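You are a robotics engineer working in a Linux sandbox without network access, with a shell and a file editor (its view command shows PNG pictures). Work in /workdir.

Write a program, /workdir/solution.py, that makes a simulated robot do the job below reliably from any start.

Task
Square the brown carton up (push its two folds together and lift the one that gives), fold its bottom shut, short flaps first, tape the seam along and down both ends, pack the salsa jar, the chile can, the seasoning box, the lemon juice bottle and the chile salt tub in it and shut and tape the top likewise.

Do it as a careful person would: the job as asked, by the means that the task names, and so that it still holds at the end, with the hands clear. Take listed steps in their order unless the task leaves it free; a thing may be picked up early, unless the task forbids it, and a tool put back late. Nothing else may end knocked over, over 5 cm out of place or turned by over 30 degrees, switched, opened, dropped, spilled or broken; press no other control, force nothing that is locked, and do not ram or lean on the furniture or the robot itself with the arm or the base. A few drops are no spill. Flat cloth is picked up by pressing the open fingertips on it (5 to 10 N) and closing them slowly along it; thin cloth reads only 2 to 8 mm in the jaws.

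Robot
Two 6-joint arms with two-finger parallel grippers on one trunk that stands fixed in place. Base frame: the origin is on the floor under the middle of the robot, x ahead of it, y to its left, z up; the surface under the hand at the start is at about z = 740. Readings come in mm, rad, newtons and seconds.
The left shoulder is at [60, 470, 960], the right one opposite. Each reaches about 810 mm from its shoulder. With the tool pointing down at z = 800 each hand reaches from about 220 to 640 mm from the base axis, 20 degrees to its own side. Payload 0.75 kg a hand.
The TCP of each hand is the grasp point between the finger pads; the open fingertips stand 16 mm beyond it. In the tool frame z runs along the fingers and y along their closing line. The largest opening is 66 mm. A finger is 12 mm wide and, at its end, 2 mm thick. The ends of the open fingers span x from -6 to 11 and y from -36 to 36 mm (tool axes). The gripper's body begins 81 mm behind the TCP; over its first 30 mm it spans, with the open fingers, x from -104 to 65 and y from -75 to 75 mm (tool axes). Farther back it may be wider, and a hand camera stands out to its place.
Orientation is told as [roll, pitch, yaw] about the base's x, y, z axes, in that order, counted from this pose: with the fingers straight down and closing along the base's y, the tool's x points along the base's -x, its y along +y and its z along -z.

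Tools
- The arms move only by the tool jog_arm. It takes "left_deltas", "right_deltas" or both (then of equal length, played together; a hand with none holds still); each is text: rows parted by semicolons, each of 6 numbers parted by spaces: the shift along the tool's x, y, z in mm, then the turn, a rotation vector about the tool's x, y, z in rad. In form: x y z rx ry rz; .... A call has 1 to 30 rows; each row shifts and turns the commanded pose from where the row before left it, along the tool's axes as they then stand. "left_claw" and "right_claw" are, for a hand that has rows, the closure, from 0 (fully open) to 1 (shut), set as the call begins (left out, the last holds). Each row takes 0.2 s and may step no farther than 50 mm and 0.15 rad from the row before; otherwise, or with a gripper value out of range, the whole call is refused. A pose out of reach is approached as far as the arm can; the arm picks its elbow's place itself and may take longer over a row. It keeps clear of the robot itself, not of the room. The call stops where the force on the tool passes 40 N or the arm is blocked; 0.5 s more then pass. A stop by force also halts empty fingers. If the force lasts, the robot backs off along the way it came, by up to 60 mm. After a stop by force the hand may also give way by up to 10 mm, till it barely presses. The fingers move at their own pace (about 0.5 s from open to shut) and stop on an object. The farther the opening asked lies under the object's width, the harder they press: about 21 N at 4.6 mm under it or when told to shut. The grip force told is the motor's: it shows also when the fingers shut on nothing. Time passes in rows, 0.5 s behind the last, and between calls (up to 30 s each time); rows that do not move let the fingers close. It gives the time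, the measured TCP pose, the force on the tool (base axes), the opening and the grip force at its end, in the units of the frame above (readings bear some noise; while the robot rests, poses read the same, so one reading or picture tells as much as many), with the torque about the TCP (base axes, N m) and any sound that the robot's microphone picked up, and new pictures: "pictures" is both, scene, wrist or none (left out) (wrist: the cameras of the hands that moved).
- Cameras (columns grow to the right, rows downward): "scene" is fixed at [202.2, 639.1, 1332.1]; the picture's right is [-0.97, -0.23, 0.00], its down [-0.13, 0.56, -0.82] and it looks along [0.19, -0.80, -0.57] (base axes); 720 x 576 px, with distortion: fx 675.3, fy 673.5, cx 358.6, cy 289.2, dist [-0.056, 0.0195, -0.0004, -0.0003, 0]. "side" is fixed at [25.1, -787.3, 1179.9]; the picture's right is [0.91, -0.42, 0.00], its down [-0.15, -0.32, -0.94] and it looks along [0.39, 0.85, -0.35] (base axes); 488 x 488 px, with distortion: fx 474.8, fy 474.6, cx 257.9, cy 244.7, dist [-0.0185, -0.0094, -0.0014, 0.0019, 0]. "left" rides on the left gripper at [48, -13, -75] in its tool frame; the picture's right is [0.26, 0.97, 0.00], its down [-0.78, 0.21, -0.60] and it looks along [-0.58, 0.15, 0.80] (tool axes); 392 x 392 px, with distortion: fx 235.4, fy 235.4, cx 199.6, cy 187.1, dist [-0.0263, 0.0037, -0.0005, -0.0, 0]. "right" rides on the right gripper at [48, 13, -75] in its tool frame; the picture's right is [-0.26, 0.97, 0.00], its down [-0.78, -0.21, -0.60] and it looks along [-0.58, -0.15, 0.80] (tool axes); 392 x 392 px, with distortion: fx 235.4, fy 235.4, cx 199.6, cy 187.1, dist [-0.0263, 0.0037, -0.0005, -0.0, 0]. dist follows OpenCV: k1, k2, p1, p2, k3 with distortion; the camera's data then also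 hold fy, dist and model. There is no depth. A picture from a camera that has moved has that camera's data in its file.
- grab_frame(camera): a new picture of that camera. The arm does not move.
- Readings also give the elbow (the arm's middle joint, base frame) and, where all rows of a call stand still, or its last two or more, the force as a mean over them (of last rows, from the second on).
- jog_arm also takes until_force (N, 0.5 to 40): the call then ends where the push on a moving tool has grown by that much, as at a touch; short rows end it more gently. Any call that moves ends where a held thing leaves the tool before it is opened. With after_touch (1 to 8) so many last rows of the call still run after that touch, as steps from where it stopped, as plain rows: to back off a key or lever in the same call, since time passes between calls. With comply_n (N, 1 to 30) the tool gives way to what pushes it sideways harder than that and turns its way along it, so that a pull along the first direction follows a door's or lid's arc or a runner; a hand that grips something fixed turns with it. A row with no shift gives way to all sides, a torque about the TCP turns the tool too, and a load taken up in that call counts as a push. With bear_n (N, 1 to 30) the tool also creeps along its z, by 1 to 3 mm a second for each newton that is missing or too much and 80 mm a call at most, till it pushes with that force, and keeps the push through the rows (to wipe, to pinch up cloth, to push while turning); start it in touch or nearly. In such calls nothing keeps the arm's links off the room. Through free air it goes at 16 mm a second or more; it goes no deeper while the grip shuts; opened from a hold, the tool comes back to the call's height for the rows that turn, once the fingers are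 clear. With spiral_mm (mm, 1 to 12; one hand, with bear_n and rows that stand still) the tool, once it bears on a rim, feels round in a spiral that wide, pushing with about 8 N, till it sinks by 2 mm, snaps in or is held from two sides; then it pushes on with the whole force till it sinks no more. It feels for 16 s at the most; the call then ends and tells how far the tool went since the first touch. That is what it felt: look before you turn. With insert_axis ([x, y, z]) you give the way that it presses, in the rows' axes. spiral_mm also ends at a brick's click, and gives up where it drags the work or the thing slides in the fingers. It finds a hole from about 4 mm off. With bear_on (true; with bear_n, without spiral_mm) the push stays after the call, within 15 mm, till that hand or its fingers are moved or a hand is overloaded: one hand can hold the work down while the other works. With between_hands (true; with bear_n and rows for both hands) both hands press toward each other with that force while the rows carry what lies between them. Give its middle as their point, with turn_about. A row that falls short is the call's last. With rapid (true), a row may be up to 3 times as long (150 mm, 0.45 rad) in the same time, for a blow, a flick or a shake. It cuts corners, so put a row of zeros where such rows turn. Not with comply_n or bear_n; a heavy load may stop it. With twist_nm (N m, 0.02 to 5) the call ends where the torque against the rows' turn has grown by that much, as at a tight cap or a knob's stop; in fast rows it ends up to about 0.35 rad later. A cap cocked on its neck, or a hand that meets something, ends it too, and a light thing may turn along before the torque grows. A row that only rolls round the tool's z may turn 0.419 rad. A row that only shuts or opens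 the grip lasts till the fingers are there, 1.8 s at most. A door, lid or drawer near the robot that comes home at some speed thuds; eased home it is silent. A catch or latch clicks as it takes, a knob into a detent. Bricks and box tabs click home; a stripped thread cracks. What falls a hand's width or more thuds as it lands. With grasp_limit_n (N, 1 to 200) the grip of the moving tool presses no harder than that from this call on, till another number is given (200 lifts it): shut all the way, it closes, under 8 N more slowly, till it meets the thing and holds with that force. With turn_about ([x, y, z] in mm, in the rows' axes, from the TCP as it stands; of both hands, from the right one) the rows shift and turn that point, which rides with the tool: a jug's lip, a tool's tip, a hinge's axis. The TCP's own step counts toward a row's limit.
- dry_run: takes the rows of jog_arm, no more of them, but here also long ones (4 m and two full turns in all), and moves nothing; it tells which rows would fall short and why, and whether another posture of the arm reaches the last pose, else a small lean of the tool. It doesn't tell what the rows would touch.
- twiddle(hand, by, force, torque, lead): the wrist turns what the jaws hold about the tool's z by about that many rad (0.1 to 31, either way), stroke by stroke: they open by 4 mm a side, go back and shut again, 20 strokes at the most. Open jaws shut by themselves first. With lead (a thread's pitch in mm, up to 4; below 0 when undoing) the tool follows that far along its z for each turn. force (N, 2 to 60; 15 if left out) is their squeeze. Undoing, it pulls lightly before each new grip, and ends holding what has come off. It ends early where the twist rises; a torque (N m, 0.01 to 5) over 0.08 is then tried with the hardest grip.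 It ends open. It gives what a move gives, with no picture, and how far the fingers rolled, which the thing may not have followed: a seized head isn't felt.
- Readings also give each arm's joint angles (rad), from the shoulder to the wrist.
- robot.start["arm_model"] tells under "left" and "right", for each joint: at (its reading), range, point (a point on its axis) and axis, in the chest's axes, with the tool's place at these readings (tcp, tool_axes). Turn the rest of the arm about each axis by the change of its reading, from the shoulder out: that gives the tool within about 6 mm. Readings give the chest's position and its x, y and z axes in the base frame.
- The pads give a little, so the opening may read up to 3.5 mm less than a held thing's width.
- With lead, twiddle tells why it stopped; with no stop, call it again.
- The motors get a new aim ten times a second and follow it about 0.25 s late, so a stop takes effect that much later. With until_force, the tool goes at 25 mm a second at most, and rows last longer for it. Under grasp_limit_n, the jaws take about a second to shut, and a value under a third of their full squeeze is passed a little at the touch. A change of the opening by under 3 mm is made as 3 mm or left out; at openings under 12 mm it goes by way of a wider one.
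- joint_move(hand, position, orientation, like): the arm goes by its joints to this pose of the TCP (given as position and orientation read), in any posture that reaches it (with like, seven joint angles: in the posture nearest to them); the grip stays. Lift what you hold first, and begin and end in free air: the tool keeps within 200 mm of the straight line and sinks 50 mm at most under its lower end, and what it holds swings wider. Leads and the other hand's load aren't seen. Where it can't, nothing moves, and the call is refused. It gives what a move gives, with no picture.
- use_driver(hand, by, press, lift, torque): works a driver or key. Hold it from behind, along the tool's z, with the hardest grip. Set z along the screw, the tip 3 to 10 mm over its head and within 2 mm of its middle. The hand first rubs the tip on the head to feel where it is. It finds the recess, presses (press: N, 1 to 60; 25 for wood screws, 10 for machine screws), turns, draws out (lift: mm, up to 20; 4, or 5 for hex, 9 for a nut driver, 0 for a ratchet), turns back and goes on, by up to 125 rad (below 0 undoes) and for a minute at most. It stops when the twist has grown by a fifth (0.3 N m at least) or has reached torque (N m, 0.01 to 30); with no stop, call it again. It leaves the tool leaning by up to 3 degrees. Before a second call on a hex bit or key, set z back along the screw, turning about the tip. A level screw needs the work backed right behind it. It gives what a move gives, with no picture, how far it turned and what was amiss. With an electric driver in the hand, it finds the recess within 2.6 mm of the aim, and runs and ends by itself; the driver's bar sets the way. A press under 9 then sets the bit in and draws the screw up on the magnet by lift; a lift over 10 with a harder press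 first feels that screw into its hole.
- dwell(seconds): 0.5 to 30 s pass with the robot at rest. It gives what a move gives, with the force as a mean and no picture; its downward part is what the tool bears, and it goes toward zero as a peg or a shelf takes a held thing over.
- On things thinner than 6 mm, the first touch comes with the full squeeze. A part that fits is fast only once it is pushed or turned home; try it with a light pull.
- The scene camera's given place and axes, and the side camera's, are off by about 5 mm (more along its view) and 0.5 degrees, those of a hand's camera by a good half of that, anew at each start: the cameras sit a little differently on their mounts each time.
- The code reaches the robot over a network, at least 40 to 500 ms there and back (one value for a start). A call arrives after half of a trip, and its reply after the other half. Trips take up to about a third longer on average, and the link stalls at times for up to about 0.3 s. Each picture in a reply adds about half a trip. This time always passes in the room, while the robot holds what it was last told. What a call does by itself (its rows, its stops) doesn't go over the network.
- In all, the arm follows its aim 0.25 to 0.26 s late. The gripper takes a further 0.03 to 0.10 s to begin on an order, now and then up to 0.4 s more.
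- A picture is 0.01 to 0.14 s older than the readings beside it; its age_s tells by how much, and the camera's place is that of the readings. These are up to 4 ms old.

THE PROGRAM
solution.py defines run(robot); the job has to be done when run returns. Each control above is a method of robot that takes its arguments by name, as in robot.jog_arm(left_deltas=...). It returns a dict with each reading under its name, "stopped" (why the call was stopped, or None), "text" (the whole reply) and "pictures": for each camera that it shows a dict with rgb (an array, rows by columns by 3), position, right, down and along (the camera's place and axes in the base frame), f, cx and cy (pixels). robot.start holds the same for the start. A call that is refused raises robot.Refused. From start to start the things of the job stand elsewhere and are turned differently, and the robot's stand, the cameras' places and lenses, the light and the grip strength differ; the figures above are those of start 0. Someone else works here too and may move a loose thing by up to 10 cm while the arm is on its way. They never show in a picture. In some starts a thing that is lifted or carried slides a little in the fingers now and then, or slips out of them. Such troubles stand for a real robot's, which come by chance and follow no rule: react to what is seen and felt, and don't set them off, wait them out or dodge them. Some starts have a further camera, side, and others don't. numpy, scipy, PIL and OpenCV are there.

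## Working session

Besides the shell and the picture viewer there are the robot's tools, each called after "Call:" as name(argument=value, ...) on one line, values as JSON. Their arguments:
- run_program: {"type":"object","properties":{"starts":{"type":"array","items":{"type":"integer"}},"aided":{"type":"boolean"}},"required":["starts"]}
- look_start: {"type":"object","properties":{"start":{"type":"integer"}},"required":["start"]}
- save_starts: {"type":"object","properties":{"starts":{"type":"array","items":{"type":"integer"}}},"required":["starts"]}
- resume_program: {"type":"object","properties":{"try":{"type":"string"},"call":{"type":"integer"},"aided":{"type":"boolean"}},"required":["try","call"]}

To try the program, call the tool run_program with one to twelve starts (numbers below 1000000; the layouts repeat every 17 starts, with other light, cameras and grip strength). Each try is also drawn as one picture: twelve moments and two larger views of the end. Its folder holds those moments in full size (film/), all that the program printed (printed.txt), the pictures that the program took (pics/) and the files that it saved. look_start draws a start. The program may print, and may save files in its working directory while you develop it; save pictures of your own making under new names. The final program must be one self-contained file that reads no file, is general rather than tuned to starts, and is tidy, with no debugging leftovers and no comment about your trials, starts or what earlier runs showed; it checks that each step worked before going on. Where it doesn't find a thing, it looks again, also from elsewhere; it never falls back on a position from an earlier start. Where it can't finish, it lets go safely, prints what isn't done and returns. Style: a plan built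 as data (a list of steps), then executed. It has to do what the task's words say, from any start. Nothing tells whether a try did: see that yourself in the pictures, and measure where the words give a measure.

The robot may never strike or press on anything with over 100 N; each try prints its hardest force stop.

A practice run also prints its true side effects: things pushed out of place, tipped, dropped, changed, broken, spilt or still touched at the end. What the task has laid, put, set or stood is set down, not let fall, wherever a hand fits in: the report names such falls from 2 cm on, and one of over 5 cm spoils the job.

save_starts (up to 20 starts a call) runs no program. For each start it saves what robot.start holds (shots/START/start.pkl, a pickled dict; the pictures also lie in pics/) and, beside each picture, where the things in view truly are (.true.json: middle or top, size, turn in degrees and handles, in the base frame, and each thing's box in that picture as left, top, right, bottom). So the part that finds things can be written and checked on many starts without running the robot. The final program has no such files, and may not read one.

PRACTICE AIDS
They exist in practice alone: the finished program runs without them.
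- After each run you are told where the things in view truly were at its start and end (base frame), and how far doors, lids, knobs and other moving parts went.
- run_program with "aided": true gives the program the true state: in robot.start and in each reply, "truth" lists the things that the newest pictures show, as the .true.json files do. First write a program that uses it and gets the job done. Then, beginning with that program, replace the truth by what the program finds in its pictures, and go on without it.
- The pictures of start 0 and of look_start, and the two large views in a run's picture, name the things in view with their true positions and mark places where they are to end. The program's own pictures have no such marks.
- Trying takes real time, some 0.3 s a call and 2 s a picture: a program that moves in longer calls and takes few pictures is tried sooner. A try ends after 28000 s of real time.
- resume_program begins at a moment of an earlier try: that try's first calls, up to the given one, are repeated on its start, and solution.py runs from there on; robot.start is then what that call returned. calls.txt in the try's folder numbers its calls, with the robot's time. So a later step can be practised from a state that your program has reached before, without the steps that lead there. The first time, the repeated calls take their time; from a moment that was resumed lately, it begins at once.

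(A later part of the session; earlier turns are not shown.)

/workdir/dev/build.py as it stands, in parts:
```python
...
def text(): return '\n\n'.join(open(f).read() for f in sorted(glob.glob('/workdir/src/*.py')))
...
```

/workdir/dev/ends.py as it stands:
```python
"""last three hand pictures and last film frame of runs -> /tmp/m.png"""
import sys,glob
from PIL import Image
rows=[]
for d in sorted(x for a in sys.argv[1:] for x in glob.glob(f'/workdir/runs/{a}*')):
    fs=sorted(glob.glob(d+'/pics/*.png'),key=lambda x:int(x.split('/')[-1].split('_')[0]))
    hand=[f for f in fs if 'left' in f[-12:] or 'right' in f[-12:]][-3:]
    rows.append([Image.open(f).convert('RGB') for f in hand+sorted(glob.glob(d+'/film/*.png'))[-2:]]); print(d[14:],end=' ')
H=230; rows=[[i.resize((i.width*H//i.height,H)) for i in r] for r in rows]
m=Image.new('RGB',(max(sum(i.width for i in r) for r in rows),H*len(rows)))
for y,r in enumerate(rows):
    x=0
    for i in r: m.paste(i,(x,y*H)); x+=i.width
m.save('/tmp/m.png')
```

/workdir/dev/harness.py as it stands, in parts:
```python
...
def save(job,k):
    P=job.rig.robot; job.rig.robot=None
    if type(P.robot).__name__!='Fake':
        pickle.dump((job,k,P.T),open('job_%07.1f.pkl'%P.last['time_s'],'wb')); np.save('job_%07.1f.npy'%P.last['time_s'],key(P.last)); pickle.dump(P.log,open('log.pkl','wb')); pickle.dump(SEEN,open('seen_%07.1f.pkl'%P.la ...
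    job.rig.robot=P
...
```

View /tmp/m.png

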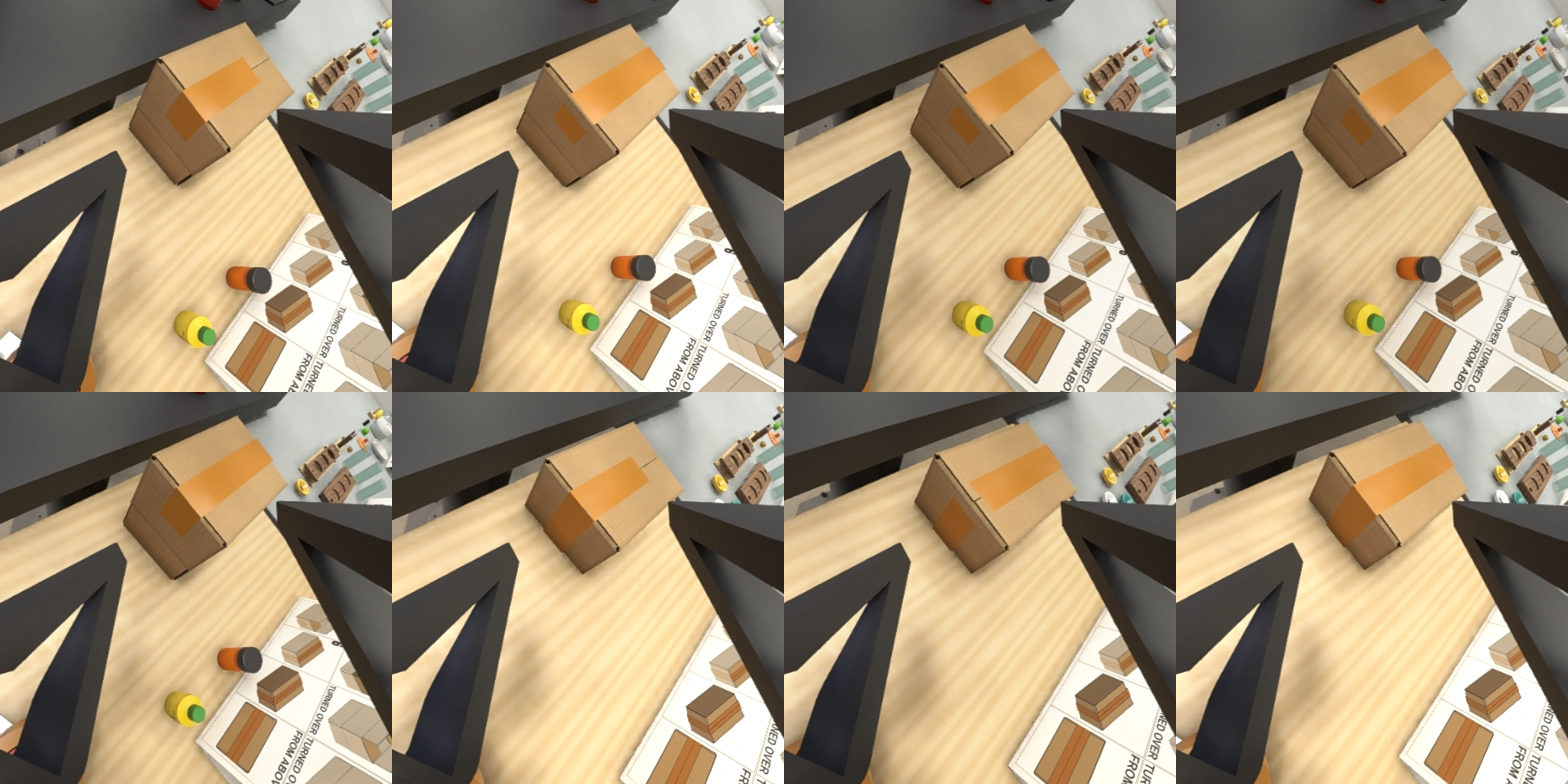

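Call:
run_program(starts=[1013,1014,1015,1016])

```text
start 1013: the program ran to its end; ended at 1177 s after 612 calls; force stops 0; side effects: none; picture: runs/140_start1013/film.png
truly, at the start (base frame, mm): brown carton middle [283.0, -6.0, 742.0], turned -103.0 degrees; salsa jar middle [244.0, 268.0, 778.0], turned -118.0 degrees; brown carton inside top [238.0, 5.0, 813.0], turned -103.0 degrees; chile can middle [374.0, 220.0, 770.0], turned -20.0 degrees; seasoning box middle [500.0, 177.0, 779.0], turned 56.0 degrees; lemon juice bottle middle [463.0, -61.0, 782.0], turned -45.0 degrees; chile salt tub middle [539.0, 11.0, 781.0], turned -51.0 degrees; brown carton back top flap middle [338.0, -162.0, 751.0], turned to 0.0 degrees (shut 90.0, open 0.0); bamboo stake middle [592.0, 420.0, 852.0], turned -90.0 degrees; brown carton back wall middle [251.0, -142.0, 751.0], turned to 178.0 degrees (shut 90.0, open 0.0); brown carton front top flap middle [370.0, -26.0, 742.0], turned to 0.0 degrees (shut 90.0, open 0.0); brown carton right top flap middle [326.0, -196.0, 744.0], turned to -0.0 degrees (shut 90.0, open 0.0); brown carton left top flap middle [374.0, 9.0, 748.0], turned to 0.0 degrees (shut 90.0, open 0.0); brown carton right wall middle [243.0, -176.0, 744.0], turned to 2.0 degrees (shut 90.0, open 0.0); brown carton left wall middle [291.0, 28.0, 748.0], turned to 2.0 degrees (shut 90.0, open 0.0); brown carton back bottom flap middle [165.0, -122.0, 751.0], turned to 0.0 degrees (shut 90.0, open 0.0)
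truly, at the end (base frame, mm): brown carton middle [383.0, 3.0, 795.0], turned -91.0 degrees; salsa jar middle [270.0, -39.0, 785.0], turned 120.0 degrees; chile can middle [276.0, 51.0, 777.0], turned 166.0 degrees; seasoning box middle [332.0, 2.0, 782.0], turned 179.0 degrees; lemon juice bottle middle [353.0, 63.0, 789.0], turned -169.0 degrees; chile salt tub middle [345.0, -55.0, 788.0], turned -164.0 degrees; red tape gun middle [357.0, -330.0, 769.0], turned 4.0 degrees; brown carton right top flap middle [310.0, -67.0, 844.0], turned to 90.0 degrees (shut 90.0, open 0.0); brown carton right wall middle [309.0, -102.0, 795.0], turned to 89.8 degrees (shut 90.0, open 0.0); brown carton left top flap middle [313.0, 76.0, 844.0], turned to 90.0 degrees (shut 90.0, open 0.0); brown carton left wall middle [314.0, 111.0, 795.0], turned to 89.8 degrees (shut 90.0, open 0.0); white pit collar middle [441.0, 480.0, 749.0], turned -90.0 degrees; brown carton back top flap middle [275.0, 5.0, 848.0], turned to 90.3 degrees (shut 90.0, open 0.0); brown carton front top flap middle [348.0, 4.0, 848.0], turned to 90.3 degrees (shut 90.0, open 0.0); bamboo stake middle [592.0, 420.0, 852.0], turned -90.0 degrees; brown carton right bottom flap middle [310.0, -67.0, 745.0], turned to 89.7 degrees (shut 90.0, open 0.0)
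truly, parts that move: brown carton back top flap turns from 90 (shut) to 0 (open) degrees: 0 at the start, -1.6 to 90.4 on the way, 90.3 at the end; brown carton back wall turns from 90 (shut) to 0 (open) degrees: 178 at the start, 45 to 178 on the way, 90.2 at the end; brown carton front top flap turns from 90 (shut) to 0 (open) degrees: 0 at the start, -0.1 to 90.3 on the way, 90.3 at the end; brown carton right top flap turns from 90 (shut) to 0 (open) degrees: -0 at the start, -49.3 to 97 on the way, 90 at the end; brown carton left top flap turns from 90 (shut) to 0 (open) degrees: 0 at the start, -49 to 98.5 on the way, 90 at the end; brown carton right wall turns from 90 (shut) to 0 (open) degrees: 2 at the start, 2 to 135 on the way, 89.8 at the end; brown carton left wall turns from 90 (shut) to 0 (open) degrees: 2 at the start, 2 to 135 on the way, 89.8 at the end; brown carton back bottom flap turns from 90 (shut) to 0 (open) degrees: 0 at the start, -5.9 to 90.3 on the way, 90 at the end
Trouble in the step "fold the short bottom flaps": the arm was stopped: stopped in row 3 (right hand): the held thing left the tool; the commanded pose is now the measured one
The carton is packed, shut and taped.

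start 1014: the program ran to its end; ended at 1011 s after 579 calls; force stops 0; side effects: none; picture: runs/140_start1014/film.png
truly, at the start (base frame, mm): brown carton middle [299.0, 23.0, 742.0], turned -104.0 degrees; salsa jar middle [526.0, -11.0, 778.0], turned -179.0 degrees; brown carton inside top [253.0, 34.0, 813.0], turned -104.0 degrees; chile can middle [291.0, 221.0, 770.0], turned -60.0 degrees; seasoning box middle [494.0, 166.0, 779.0], turned 58.0 degrees; lemon juice bottle middle [457.0, -91.0, 782.0], turned 27.0 degrees; chile salt tub middle [512.0, -211.0, 781.0], turned 175.0 degrees; brown carton back top flap middle [352.0, -134.0, 751.0], turned to 0.0 degrees (shut 90.0, open 0.0); brown carton back wall middle [265.0, -113.0, 751.0], turned to 178.0 degrees (shut 90.0, open 0.0); brown carton right top flap middle [340.0, -167.0, 744.0], turned to -0.0 degrees (shut 90.0, open 0.0); brown carton right wall middle [257.0, -147.0, 744.0], turned to 2.0 degrees (shut 90.0, open 0.0); brown carton front top flap middle [385.0, 2.0, 742.0], turned to 0.0 degrees (shut 90.0, open 0.0); brown carton back bottom flap middle [179.0, -92.0, 751.0], turned to 0.0 degrees (shut 90.0, open 0.0); brown carton left top flap middle [390.0, 37.0, 748.0], turned to 0.0 degrees (shut 90.0, open 0.0); brown carton left wall middle [307.0, 57.0, 748.0], turned to 2.0 degrees (shut 90.0, open 0.0); brown carton left bottom flap middle [225.0, 77.0, 748.0], turned to 0.0 degrees (shut 90.0, open 0.0)
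truly, at the end (base frame, mm): brown carton middle [387.0, -6.0, 795.0], turned -94.0 degrees; salsa jar middle [278.0, 47.0, 785.0], turned 107.0 degrees; brown carton inside top [315.0, -1.0, 748.0], turned -94.0 degrees; chile can middle [272.0, -46.0, 777.0], turned 123.0 degrees; seasoning box middle [339.0, -3.0, 782.0], turned 177.0 degrees; lemon juice bottle middle [346.0, -64.0, 789.0], turned 31.0 degrees; chile salt tub middle [357.0, 52.0, 788.0], turned 117.0 degrees; red tape gun middle [357.0, -330.0, 769.0], turned 4.0 degrees; brown carton right top flap middle [310.0, -73.0, 844.0], turned to 90.0 degrees (shut 90.0, open 0.0); brown carton left top flap middle [321.0, 69.0, 844.0], turned to 90.0 degrees (shut 90.0, open 0.0); brown carton right wall middle [308.0, -109.0, 795.0], turned to 89.1 degrees (shut 90.0, open 0.0); brown carton left wall middle [323.0, 105.0, 795.0], turned to 89.1 degrees (shut 90.0, open 0.0); white pit collar middle [441.0, 480.0, 749.0], turned -90.0 degrees; brown carton back top flap middle [279.0, -1.0, 848.0], turned to 90.3 degrees (shut 90.0, open 0.0); bamboo stake middle [592.0, 420.0, 852.0], turned -90.0 degrees; brown carton front top flap middle [351.0, -4.0, 848.0], turned to 90.3 degrees (shut 90.0, open 0.0)
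truly, parts that move: brown carton back top flap turns from 90 (shut) to 0 (open) degrees: 0 at the start, -2.5 to 90.3 on the way, 90.3 at the end; brown carton back wall turns from 90 (shut) to 0 (open) degrees: 178 at the start, 45 to 178 on the way, 90.9 at the end; brown carton right top flap turns from 90 (shut) to 0 (open) degrees: -0 at the start, -48.5 to 98.2 on the way, 90 at the end; brown carton right wall turns from 90 (shut) to 0 (open) degrees: 2 at the start, 2 to 135 on the way, 89.1 at the end; brown carton front top flap turns from 90 (shut) to 0 (open) degrees: 0 at the start, -0.3 to 90.3 on the way, 90.3 at the end; brown carton back bottom flap turns from 90 (shut) to 0 (open) degrees: 0 at the start, -13.5 to 90.4 on the way, 90 at the end; brown carton left top flap turns from 90 (shut) to 0 (open) degrees: 0 at the start, -50.6 to 97.6 on the way, 90 at the end; brown carton left wall turns from 90 (shut) to 0 (open) degrees: 2 at the start, 2 to 135 on the way, 89.1 at the end
The carton is packed, shut and taped.

start 1015: the program ran to its end; ended at 993 s after 592 calls; force stops 0; side effects: none; picture: runs/140_start1015/film.png
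truly, at the start (base frame, mm): brown carton middle [277.0, 48.0, 742.0], turned -80.0 degrees; salsa jar middle [212.0, 237.0, 778.0], turned -2.0 degrees; brown carton inside top [230.0, 40.0, 813.0], turned -80.0 degrees; chile can middle [450.0, 189.0, 770.0], turned 10.0 degrees; seasoning box middle [498.0, 93.0, 779.0], turned -68.0 degrees; lemon juice bottle middle [499.0, -65.0, 782.0], turned 57.0 degrees; chile salt tub middle [524.0, -219.0, 781.0], turned -91.0 degrees; brown carton back wall middle [300.0, -90.0, 751.0], turned to 178.0 degrees (shut 90.0, open 0.0); brown carton back top flap middle [388.0, -74.0, 751.0], turned to 0.0 degrees (shut 90.0, open 0.0); brown carton right wall middle [307.0, -124.0, 744.0], turned to 2.0 degrees (shut 90.0, open 0.0); brown carton right top flap middle [390.0, -110.0, 744.0], turned to -0.0 degrees (shut 90.0, open 0.0); brown carton back bottom flap middle [213.0, -105.0, 751.0], turned to 0.0 degrees (shut 90.0, open 0.0); brown carton right bottom flap middle [223.0, -139.0, 744.0], turned to -0.0 degrees (shut 90.0, open 0.0); brown carton front top flap middle [364.0, 63.0, 742.0], turned to 0.0 degrees (shut 90.0, open 0.0); brown carton left wall middle [271.0, 83.0, 748.0], turned to 2.0 degrees (shut 90.0, open 0.0); brown carton left top flap middle [354.0, 97.0, 748.0], turned to 0.0 degrees (shut 90.0, open 0.0)
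truly, at the end (base frame, mm): brown carton middle [382.0, -3.0, 795.0], turned -96.0 degrees; salsa jar middle [275.0, 51.0, 785.0], turned -91.0 degrees; brown carton inside top [310.0, 5.0, 748.0], turned -96.0 degrees; chile can middle [263.0, -41.0, 777.0], turned 124.0 degrees; seasoning box middle [335.0, -2.0, 782.0], turned 174.0 degrees; lemon juice bottle middle [341.0, -52.0, 789.0], turned -39.0 degrees; chile salt tub middle [356.0, 55.0, 788.0], turned -137.0 degrees; red tape gun middle [358.0, -332.0, 769.0], turned 6.0 degrees; brown carton right top flap middle [302.0, -66.0, 844.0], turned to 90.0 degrees (shut 90.0, open 0.0); brown carton left top flap middle [318.0, 75.0, 844.0], turned to 90.0 degrees (shut 90.0, open 0.0); brown carton right wall middle [298.0, -102.0, 795.0], turned to 89.6 degrees (shut 90.0, open 0.0); brown carton left wall middle [322.0, 111.0, 795.0], turned to 89.6 degrees (shut 90.0, open 0.0); white pit collar middle [441.0, 480.0, 749.0], turned -90.0 degrees; brown carton back top flap middle [274.0, 8.0, 848.0], turned to 90.2 degrees (shut 90.0, open 0.0); bamboo stake middle [592.0, 420.0, 852.0], turned -90.0 degrees; brown carton front top flap middle [346.0, 1.0, 848.0], turned to 90.3 degrees (shut 90.0, open 0.0)
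truly, parts that move: brown carton back wall turns from 90 (shut) to 0 (open) degrees: 178 at the start, 45 to 178 on the way, 90.4 at the end; brown carton back top flap turns from 90 (shut) to 0 (open) degrees: 0 at the start, -0.2 to 90.3 on the way, 90.2 at the end; brown carton right wall turns from 90 (shut) to 0 (open) degrees: 2 at the start, 2 to 135 on the way, 89.6 at the end; brown carton right top flap turns from 90 (shut) to 0 (open) degrees: -0 at the start, -46.5 to 97.9 on the way, 90 at the end; brown carton back bottom flap turns from 90 (shut) to 0 (open) degrees: 0 at the start, -14.5 to 90.3 on the way, 90 at the end; brown carton right bottom flap turns from 90 (shut) to 0 (open) degrees: -0 at the start, -0 to 157.2 on the way, 89.7 at the end; brown carton front top flap turns from 90 (shut) to 0 (open) degrees: 0 at the start, -0.5 to 90.3 on the way, 90.3 at the end; brown carton left wall turns from 90 (shut) to 0 (open) degrees: 2 at the start, 2 to 135 on the way, 89.6 at the end
The carton is packed, shut and taped.

start 1016: the program ran to its end; ended at 1074 s after 604 calls; force stops 0; side effects: none; picture: runs/140_start1016/film.png
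truly, at the start (base frame, mm): brown carton middle [293.0, 91.0, 742.0], turned -96.0 degrees; salsa jar middle [285.0, 310.0, 778.0], turned 124.0 degrees; brown carton inside top [246.0, 96.0, 813.0], turned -96.0 degrees; chile can middle [414.0, 347.0, 770.0], turned -178.0 degrees; seasoning box middle [489.0, 265.0, 779.0], turned 150.0 degrees; lemon juice bottle middle [494.0, 31.0, 782.0], turned -63.0 degrees; chile salt tub middle [512.0, -116.0, 781.0], turned -100.0 degrees; pressing plate middle [396.0, -607.0, 762.0], turned -90.0 degrees; short press post middle [230.0, -675.0, 778.0], turned -90.0 degrees; press lever middle [399.0, -463.0, 751.0], turned -90.0 degrees; post holder middle [230.0, -603.0, 750.0], turned -90.0 degrees; brown carton left wall middle [296.0, 126.0, 748.0], turned to 2.0 degrees (shut 90.0, open 0.0); brown carton left top flap middle [381.0, 117.0, 748.0], turned to 0.0 degrees (shut 90.0, open 0.0); brown carton left bottom flap middle [212.0, 135.0, 748.0], turned to 0.0 degrees (shut 90.0, open 0.0); tortilla maker leaflet middle [684.0, -815.0, 873.0], turned -90.0 degrees; brown carton front top flap middle [381.0, 82.0, 742.0], turned to 0.0 degrees (shut 90.0, open 0.0)
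truly, at the end (base frame, mm): brown carton middle [391.0, -2.0, 795.0], turned -93.0 degrees; salsa jar middle [277.0, -43.0, 785.0], turned 170.0 degrees; chile can middle [284.0, 44.0, 777.0], turned -43.0 degrees; seasoning box middle [346.0, -3.0, 782.0], turned -4.0 degrees; chile salt tub middle [360.0, 52.0, 788.0], turned -25.0 degrees; red tape gun middle [357.0, -228.0, 769.0], turned 5.0 degrees; brown carton right top flap middle [314.0, -70.0, 844.0], turned to 90.0 degrees (shut 90.0, open 0.0); tall press post middle [230.0, -531.0, 790.0], turned -90.0 degrees; brown carton left top flap middle [324.0, 72.0, 844.0], turned to 90.0 degrees (shut 90.0, open 0.0); brown carton right wall middle [313.0, -106.0, 795.0], turned to 88.7 degrees (shut 90.0, open 0.0); brown carton left wall middle [325.0, 107.0, 795.0], turned to 88.7 degrees (shut 90.0, open 0.0); press lever middle [399.0, -463.0, 751.0], turned -90.0 degrees; short press post middle [230.0, -579.0, 778.0], turned -90.0 degrees; brown carton back top flap middle [283.0, 1.0, 848.0], turned to 90.3 degrees (shut 90.0, open 0.0); brown carton front top flap middle [355.0, 0.0, 848.0], turned to 90.3 degrees (shut 90.0, open 0.0); tall press post middle [230.0, -627.0, 790.0], turned -90.0 degrees
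truly, parts that move: brown carton left wall turns from 90 (shut) to 0 (open) degrees: 2 at the start, 2 to 135 on the way, 88.7 at the end; brown carton left top flap turns from 90 (shut) to 0 (open) degrees: 0 at the start, -50.2 to 97.5 on the way, 90 at the end; brown carton left bottom flap turns from 90 (shut) to 0 (open) degrees: 0 at the start, 0 to 165.1 on the way, 89.7 at the end; brown carton front top flap turns from 90 (shut) to 0 (open) degrees: 0 at the start, -0.3 to 90.3 on the way, 90.3 at the end; brown carton front bottom flap turns from 90 (shut) to 0 (open) degrees: 0 at the start, 0 to 90.3 on the way, 90.3 at the end; brown carton back top flap turns from 90 (shut) to 0 (open) degrees: 0 at the start, -2.5 to 90.3 on the way, 90.3 at the end; brown carton right top flap turns from 90 (shut) to 0 (open) degrees: -0 at the start, -48.9 to 97.5 on the way, 90 at the end; brown carton right wall turns from 90 (shut) to 0 (open) degrees: 2 at the start, 2 to 135 on the way, 88.7 at the end
The carton is packed, shut and taped.
```

```bash
cd /workdir && cmp solution.py dev/built_v8.py && python3 dev/ends.py 140 && python3 - <<'E'
import glob
from PIL import Image, ImageDraw
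def sheet(run,lo,hi,out,W=250,cols=6):
    fs=sorted(glob.glob(f'/workdir/runs/{run}/pics/*.png'),key=lambda x:int(x.split('/')[-1].split('_')[0]))
    fs=[f for f in fs if lo<=int(f.split('/')[-1].split('_')[0])<=hi and ('left' in f[-10:] or 'right' in f[-10:])][:12]
    m=Image.new('RGB',(W*cols,W*((len(fs)+cols-1)//cols)))
    for i,f in enumerate(fs):
        im=Image.open(f).convert('RGB').resize((W,W)); ImageDraw.Draw(im).text((2,2),f.split('/')[-1][:-4],fill=(0,255,255)); m.paste(im,(i%cols*W,i//cols*W))
    m.save(out)
sheet('140_start1016',440,520,'/tmp/a.png')
E
```

```text
140_start1013 140_start1014 140_start1015 140_start1016 
```

View /tmp/m.png

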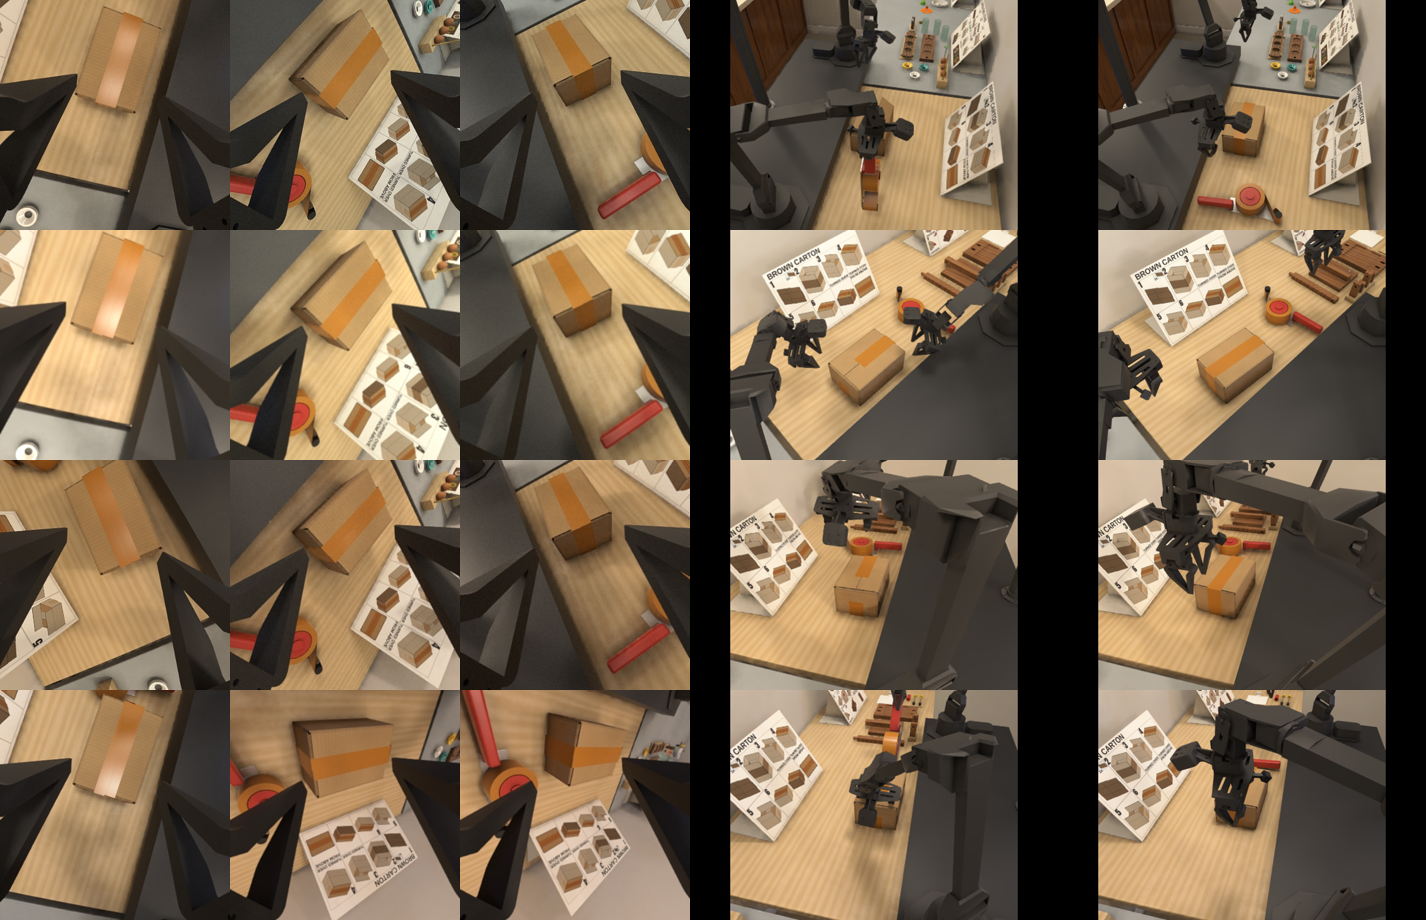

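View /tmp/a.png

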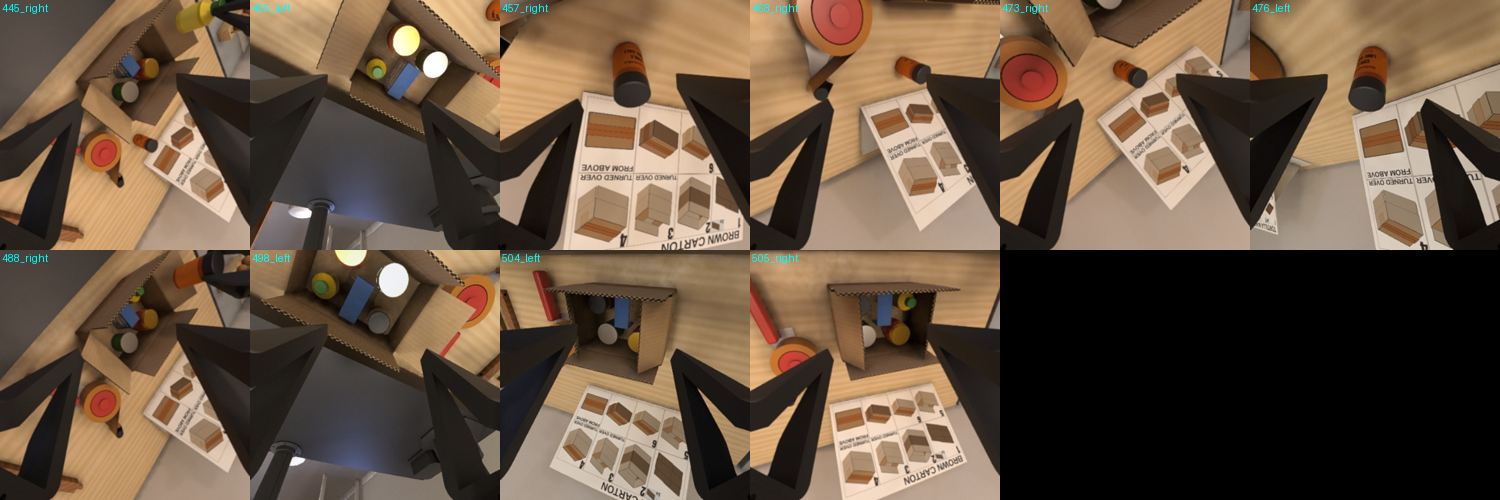

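Call:
run_program(starts=[1017,1018,1019])

```text
start 1017: the program ran to its end; ended at 1002 s after 590 calls; force stops 0; side effects: none; picture: runs/141_start1017/film.png
truly, at the start (base frame, mm): brown carton middle [353.0, -3.0, 742.0], turned -94.0 degrees; salsa jar middle [268.0, 252.0, 778.0], turned 36.0 degrees; brown carton inside top [306.0, 0.0, 813.0], turned -94.0 degrees; chile can middle [548.0, 206.0, 770.0], turned -91.0 degrees; seasoning box middle [560.0, 72.0, 779.0], turned 2.0 degrees; lemon juice bottle middle [546.0, -39.0, 782.0], turned 98.0 degrees; chile salt tub middle [576.0, -148.0, 781.0], turned 159.0 degrees; brown carton back wall middle [342.0, -143.0, 751.0], turned to 178.0 degrees (shut 90.0, open 0.0); brown carton back bottom flap middle [254.0, -136.0, 751.0], turned to 0.0 degrees (shut 90.0, open 0.0); brown carton right wall middle [339.0, -178.0, 744.0], turned to 2.0 degrees (shut 90.0, open 0.0); brown carton back top flap middle [431.0, -149.0, 751.0], turned to 0.0 degrees (shut 90.0, open 0.0); brown carton right bottom flap middle [255.0, -171.0, 744.0], turned to -0.0 degrees (shut 90.0, open 0.0); brown carton right top flap middle [424.0, -184.0, 744.0], turned to -0.0 degrees (shut 90.0, open 0.0); brown carton front bottom flap middle [264.0, 4.0, 742.0], turned to 0.0 degrees (shut 90.0, open 0.0); brown carton left wall middle [355.0, 32.0, 748.0], turned to 2.0 degrees (shut 90.0, open 0.0); brown carton front top flap middle [441.0, -10.0, 742.0], turned to 0.0 degrees (shut 90.0, open 0.0)
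truly, at the end (base frame, mm): brown carton middle [387.0, -7.0, 795.0], turned -93.0 degrees; salsa jar middle [274.0, -44.0, 785.0], turned -116.0 degrees; lemon juice bottle middle [353.0, -58.0, 789.0], turned 24.0 degrees; red tape gun middle [408.0, -332.0, 769.0], turned 4.0 degrees; brown carton right top flap middle [311.0, -75.0, 844.0], turned to 90.0 degrees (shut 90.0, open 0.0); brown carton left top flap middle [319.0, 67.0, 844.0], turned to 90.0 degrees (shut 90.0, open 0.0); brown carton right wall middle [310.0, -111.0, 795.0], turned to 89.2 degrees (shut 90.0, open 0.0); brown carton left wall middle [320.0, 102.0, 795.0], turned to 89.2 degrees (shut 90.0, open 0.0); brown carton back top flap middle [279.0, -3.0, 848.0], turned to 90.3 degrees (shut 90.0, open 0.0); brown carton front top flap middle [351.0, -5.0, 848.0], turned to 90.3 degrees (shut 90.0, open 0.0); tall press post middle [280.0, -631.0, 790.0], turned -90.0 degrees; white pit collar middle [491.0, 480.0, 749.0], turned -90.0 degrees; brown carton back wall middle [243.0, -2.0, 795.0], turned to 90.8 degrees (shut 90.0, open 0.0); press lever middle [449.0, -563.0, 751.0], turned -90.0 degrees; yellow pit collar middle [441.0, 565.0, 749.0], turned -90.0 degrees; bamboo stake middle [642.0, 420.0, 852.0], turned -90.0 degrees
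truly, parts that move: brown carton back wall turns from 90 (shut) to 0 (open) degrees: 178 at the start, 45 to 178 on the way, 90.8 at the end; brown carton back bottom flap turns from 90 (shut) to 0 (open) degrees: 0 at the start, -15.1 to 90.3 on the way, 90.1 at the end; brown carton right wall turns from 90 (shut) to 0 (open) degrees: 2 at the start, 2 to 135 on the way, 89.2 at the end; brown carton back top flap turns from 90 (shut) to 0 (open) degrees: 0 at the start, -2.7 to 90.4 on the way, 90.3 at the end; brown carton right bottom flap turns from 90 (shut) to 0 (open) degrees: -0 at the start, -0 to 164 on the way, 89.8 at the end; brown carton right top flap turns from 90 (shut) to 0 (open) degrees: -0 at the start, -50.3 to 97.7 on the way, 90 at the end; brown carton front bottom flap turns from 90 (shut) to 0 (open) degrees: 0 at the start, -0.1 to 90.3 on the way, 90.1 at the end; brown carton left wall turns from 90 (shut) to 0 (open) degrees: 2 at the start, 2 to 135 on the way, 89.2 at the end
Trouble in the step "tape half of the top": the arm was stopped: stopped in row 3 (right hand): the held thing left the tool; the commanded pose is now the measured one
The carton is packed, shut and taped.

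start 1018: the program ran to its end; ended at 1063 s after 551 calls; force stops 0; side effects: none; picture: runs/141_start1018/film.png
truly, at the start (base frame, mm): brown carton middle [323.0, 37.0, 742.0], turned -81.0 degrees; salsa jar middle [410.0, 206.0, 778.0], turned -170.0 degrees; brown carton inside top [276.0, 30.0, 813.0], turned -81.0 degrees; chile can middle [498.0, 251.0, 770.0], turned -94.0 degrees; seasoning box middle [531.0, 76.0, 779.0], turned -138.0 degrees; lemon juice bottle middle [528.0, -172.0, 782.0], turned -79.0 degrees; chile salt tub middle [565.0, -30.0, 781.0], turned -125.0 degrees; brown carton back wall middle [345.0, -101.0, 751.0], turned to 178.0 degrees (shut 90.0, open 0.0); brown carton right wall middle [350.0, -136.0, 744.0], turned to 2.0 degrees (shut 90.0, open 0.0); brown carton back bottom flap middle [257.0, -115.0, 751.0], turned to 0.0 degrees (shut 90.0, open 0.0); brown carton back top flap middle [433.0, -87.0, 751.0], turned to 0.0 degrees (shut 90.0, open 0.0); brown carton right bottom flap middle [267.0, -149.0, 744.0], turned to -0.0 degrees (shut 90.0, open 0.0); brown carton right top flap middle [434.0, -122.0, 744.0], turned to -0.0 degrees (shut 90.0, open 0.0); brown carton left top flap middle [401.0, 85.0, 748.0], turned to 0.0 degrees (shut 90.0, open 0.0); brown carton left wall middle [317.0, 72.0, 748.0], turned to 2.0 degrees (shut 90.0, open 0.0); brown carton front bottom flap middle [235.0, 23.0, 742.0], turned to 0.0 degrees (shut 90.0, open 0.0)
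truly, at the end (base frame, mm): brown carton middle [387.0, -5.0, 795.0], turned -94.0 degrees; salsa jar middle [278.0, 47.0, 785.0], turned 135.0 degrees; brown carton inside top [315.0, 1.0, 748.0], turned -94.0 degrees; chile can middle [275.0, -45.0, 777.0], turned 0.0 degrees; seasoning box middle [340.0, 2.0, 782.0], turned 175.0 degrees; lemon juice bottle middle [359.0, 57.0, 789.0], turned -153.0 degrees; chile salt tub middle [348.0, -57.0, 788.0], turned 171.0 degrees; red tape gun middle [412.0, -330.0, 769.0], turned 5.0 degrees; brown carton right top flap middle [309.0, -72.0, 844.0], turned to 90.0 degrees (shut 90.0, open 0.0); brown carton left top flap middle [321.0, 70.0, 844.0], turned to 90.0 degrees (shut 90.0, open 0.0); brown carton right wall middle [307.0, -107.0, 795.0], turned to 88.7 degrees (shut 90.0, open 0.0); brown carton left wall middle [323.0, 106.0, 795.0], turned to 88.7 degrees (shut 90.0, open 0.0); brown carton back top flap middle [279.0, 1.0, 848.0], turned to 90.3 degrees (shut 90.0, open 0.0); tall press post middle [280.0, -631.0, 790.0], turned -90.0 degrees; brown carton front top flap middle [351.0, -2.0, 848.0], turned to 90.3 degrees (shut 90.0, open 0.0); white pit collar middle [491.0, 480.0, 749.0], turned -90.0 degrees
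truly, parts that move: brown carton back wall turns from 90 (shut) to 0 (open) degrees: 178 at the start, 45 to 178 on the way, 91.3 at the end; brown carton right wall turns from 90 (shut) to 0 (open) degrees: 2 at the start, 2 to 135 on the way, 88.7 at the end; brown carton back bottom flap turns from 90 (shut) to 0 (open) degrees: 0 at the start, -14.8 to 90.3 on the way, 90 at the end; brown carton back top flap turns from 90 (shut) to 0 (open) degrees: 0 at the start, -2.3 to 90.3 on the way, 90.3 at the end; brown carton right bottom flap turns from 90 (shut) to 0 (open) degrees: -0 at the start, -0 to 164.5 on the way, 89.7 at the end; brown carton right top flap turns from 90 (shut) to 0 (open) degrees: -0 at the start, -50.2 to 97.8 on the way, 90 at the end; brown carton left top flap turns from 90 (shut) to 0 (open) degrees: 0 at the start, -49.3 to 95.8 on the way, 90 at the end; brown carton left wall turns from 90 (shut) to 0 (open) degrees: 2 at the start, 2 to 135 on the way, 88.7 at the end
The carton is packed, shut and taped.

start 1019: the program ran to its end; ended at 1178 s after 599 calls; force stops 0; side effects: none; picture: runs/141_start1019/film.png
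truly, at the start (base frame, mm): brown carton middle [348.0, -35.0, 742.0], turned -109.0 degrees; salsa jar middle [342.0, 240.0, 778.0], turned 89.0 degrees; brown carton inside top [303.0, -19.0, 813.0], turned -109.0 degrees; chile can middle [301.0, 152.0, 770.0], turned 11.0 degrees; seasoning box middle [465.0, 170.0, 779.0], turned 12.0 degrees; lemon juice bottle middle [534.0, -74.0, 782.0], turned -9.0 degrees; chile salt tub middle [495.0, -201.0, 781.0], turned 15.0 degrees; brown carton left bottom flap middle [279.0, 27.0, 748.0], turned to 0.0 degrees (shut 90.0, open 0.0); brown carton back wall middle [301.0, -167.0, 751.0], turned to 178.0 degrees (shut 90.0, open 0.0); brown carton left wall middle [359.0, -2.0, 748.0], turned to 2.0 degrees (shut 90.0, open 0.0); brown carton back top flap middle [385.0, -196.0, 751.0], turned to 0.0 degrees (shut 90.0, open 0.0); brown carton right wall middle [290.0, -200.0, 744.0], turned to 2.0 degrees (shut 90.0, open 0.0); brown carton back bottom flap middle [218.0, -137.0, 751.0], turned to 0.0 degrees (shut 90.0, open 0.0); brown carton front bottom flap middle [264.0, -5.0, 742.0], turned to 0.0 degrees (shut 90.0, open 0.0); brown carton right top flap middle [370.0, -228.0, 744.0], turned to -0.0 degrees (shut 90.0, open 0.0); brown carton right bottom flap middle [210.0, -172.0, 744.0], turned to -0.0 degrees (shut 90.0, open 0.0)
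truly, at the end (base frame, mm): brown carton middle [382.0, -2.0, 795.0], turned -96.0 degrees; salsa jar middle [264.0, -39.0, 785.0], turned 53.0 degrees; brown carton inside top [310.0, 5.0, 748.0], turned -96.0 degrees; chile can middle [274.0, 49.0, 777.0], turned -65.0 degrees; seasoning box middle [336.0, -2.0, 782.0], turned 174.0 degrees; lemon juice bottle middle [339.0, -59.0, 789.0], turned -64.0 degrees; chile salt tub middle [356.0, 51.0, 788.0], turned -81.0 degrees; red tape gun middle [360.0, -379.0, 769.0], turned 7.0 degrees; brown carton right top flap middle [301.0, -69.0, 844.0], turned to 90.0 degrees (shut 90.0, open 0.0); brown carton left top flap middle [319.0, 73.0, 844.0], turned to 90.0 degrees (shut 90.0, open 0.0); brown carton right wall middle [299.0, -104.0, 795.0], turned to 87.3 degrees (shut 90.0, open 0.0); brown carton left wall middle [321.0, 108.0, 795.0], turned to 87.3 degrees (shut 90.0, open 0.0); white pit collar middle [441.0, 430.0, 749.0], turned -90.0 degrees; yellow pit collar middle [391.0, 515.0, 749.0], turned -90.0 degrees; brown carton back top flap middle [274.0, 3.0, 848.0], turned to 90.3 degrees (shut 90.0, open 0.0); bamboo stake middle [592.0, 370.0, 852.0], turned -90.0 degrees
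truly, parts that move: brown carton left bottom flap turns from 90 (shut) to 0 (open) degrees: 0 at the start, 0 to 164.6 on the way, 89.7 at the end; brown carton back wall turns from 90 (shut) to 0 (open) degrees: 178 at the start, 45 to 178 on the way, 92.7 at the end; brown carton left wall turns from 90 (shut) to 0 (open) degrees: 2 at the start, 2 to 135 on the way, 87.3 at the end; brown carton back top flap turns from 90 (shut) to 0 (open) degrees: 0 at the start, -3.5 to 90.4 on the way, 90.3 at the end; brown carton right wall turns from 90 (shut) to 0 (open) degrees: 2 at the start, 2 to 135 on the way, 87.3 at the end; brown carton back bottom flap turns from 90 (shut) to 0 (open) degrees: 0 at the start, -15.7 to 90.3 on the way, 90 at the end; brown carton front bottom flap turns from 90 (shut) to 0 (open) degrees: 0 at the start, -0.1 to 90.3 on the way, 90 at the end; brown carton right top flap turns from 90 (shut) to 0 (open) degrees: -0 at the start, -49 to 98.1 on the way, 90 at the end
The carton is packed, shut and taped.
```

```bash
cd /workdir && python3 dev/ends.py 141 && python3 - <<'E'
import glob
from PIL import Image
fs=sorted(glob.glob('runs/141_start1017/pics/*.png'),key=lambda x:int(x.split('/')[-1].split('_')[0]))
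fs=[f for f in fs if 425<=int(f.split('/')[-1].split('_')[0])<=485 and ('left' in f[-10:] or 'right' in f[-10:])][:7]
a=Image.open('/tmp/m.png'); m=Image.new('RGB',(1610,a.height+230)); m.paste(a,(0,0))
for i,f in enumerate(fs): m.paste(Image.open(f).resize((230,230)),(i*230,a.height))
m.save('/tmp/m.png')
E
```

```text
141_start1017 141_start1018 141_start1019 
```

View /tmp/m.png

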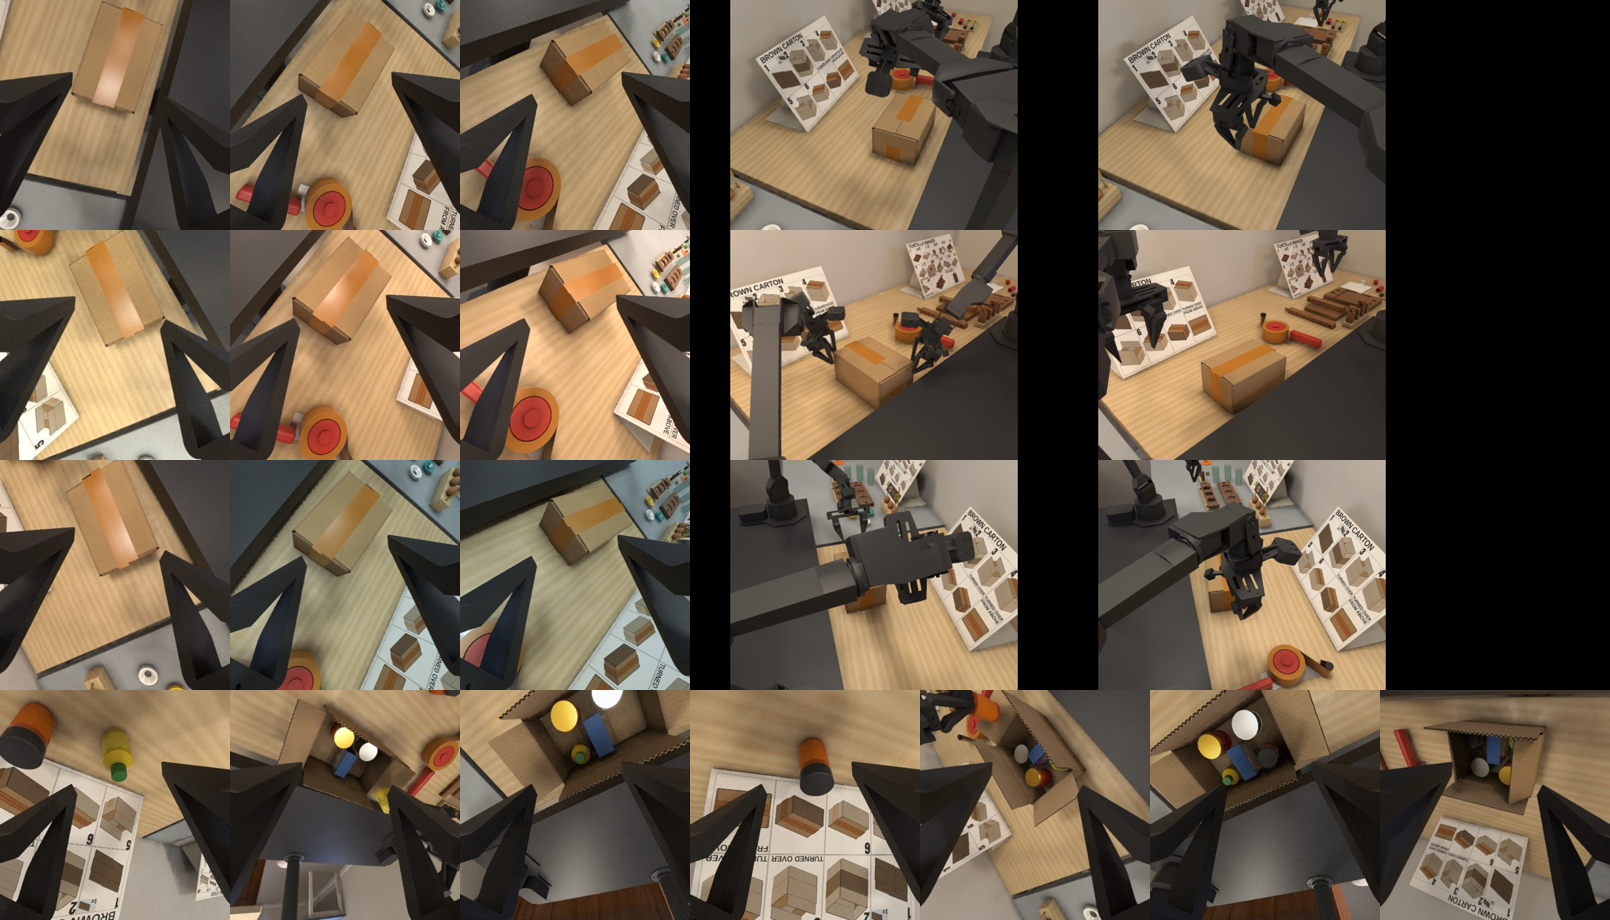

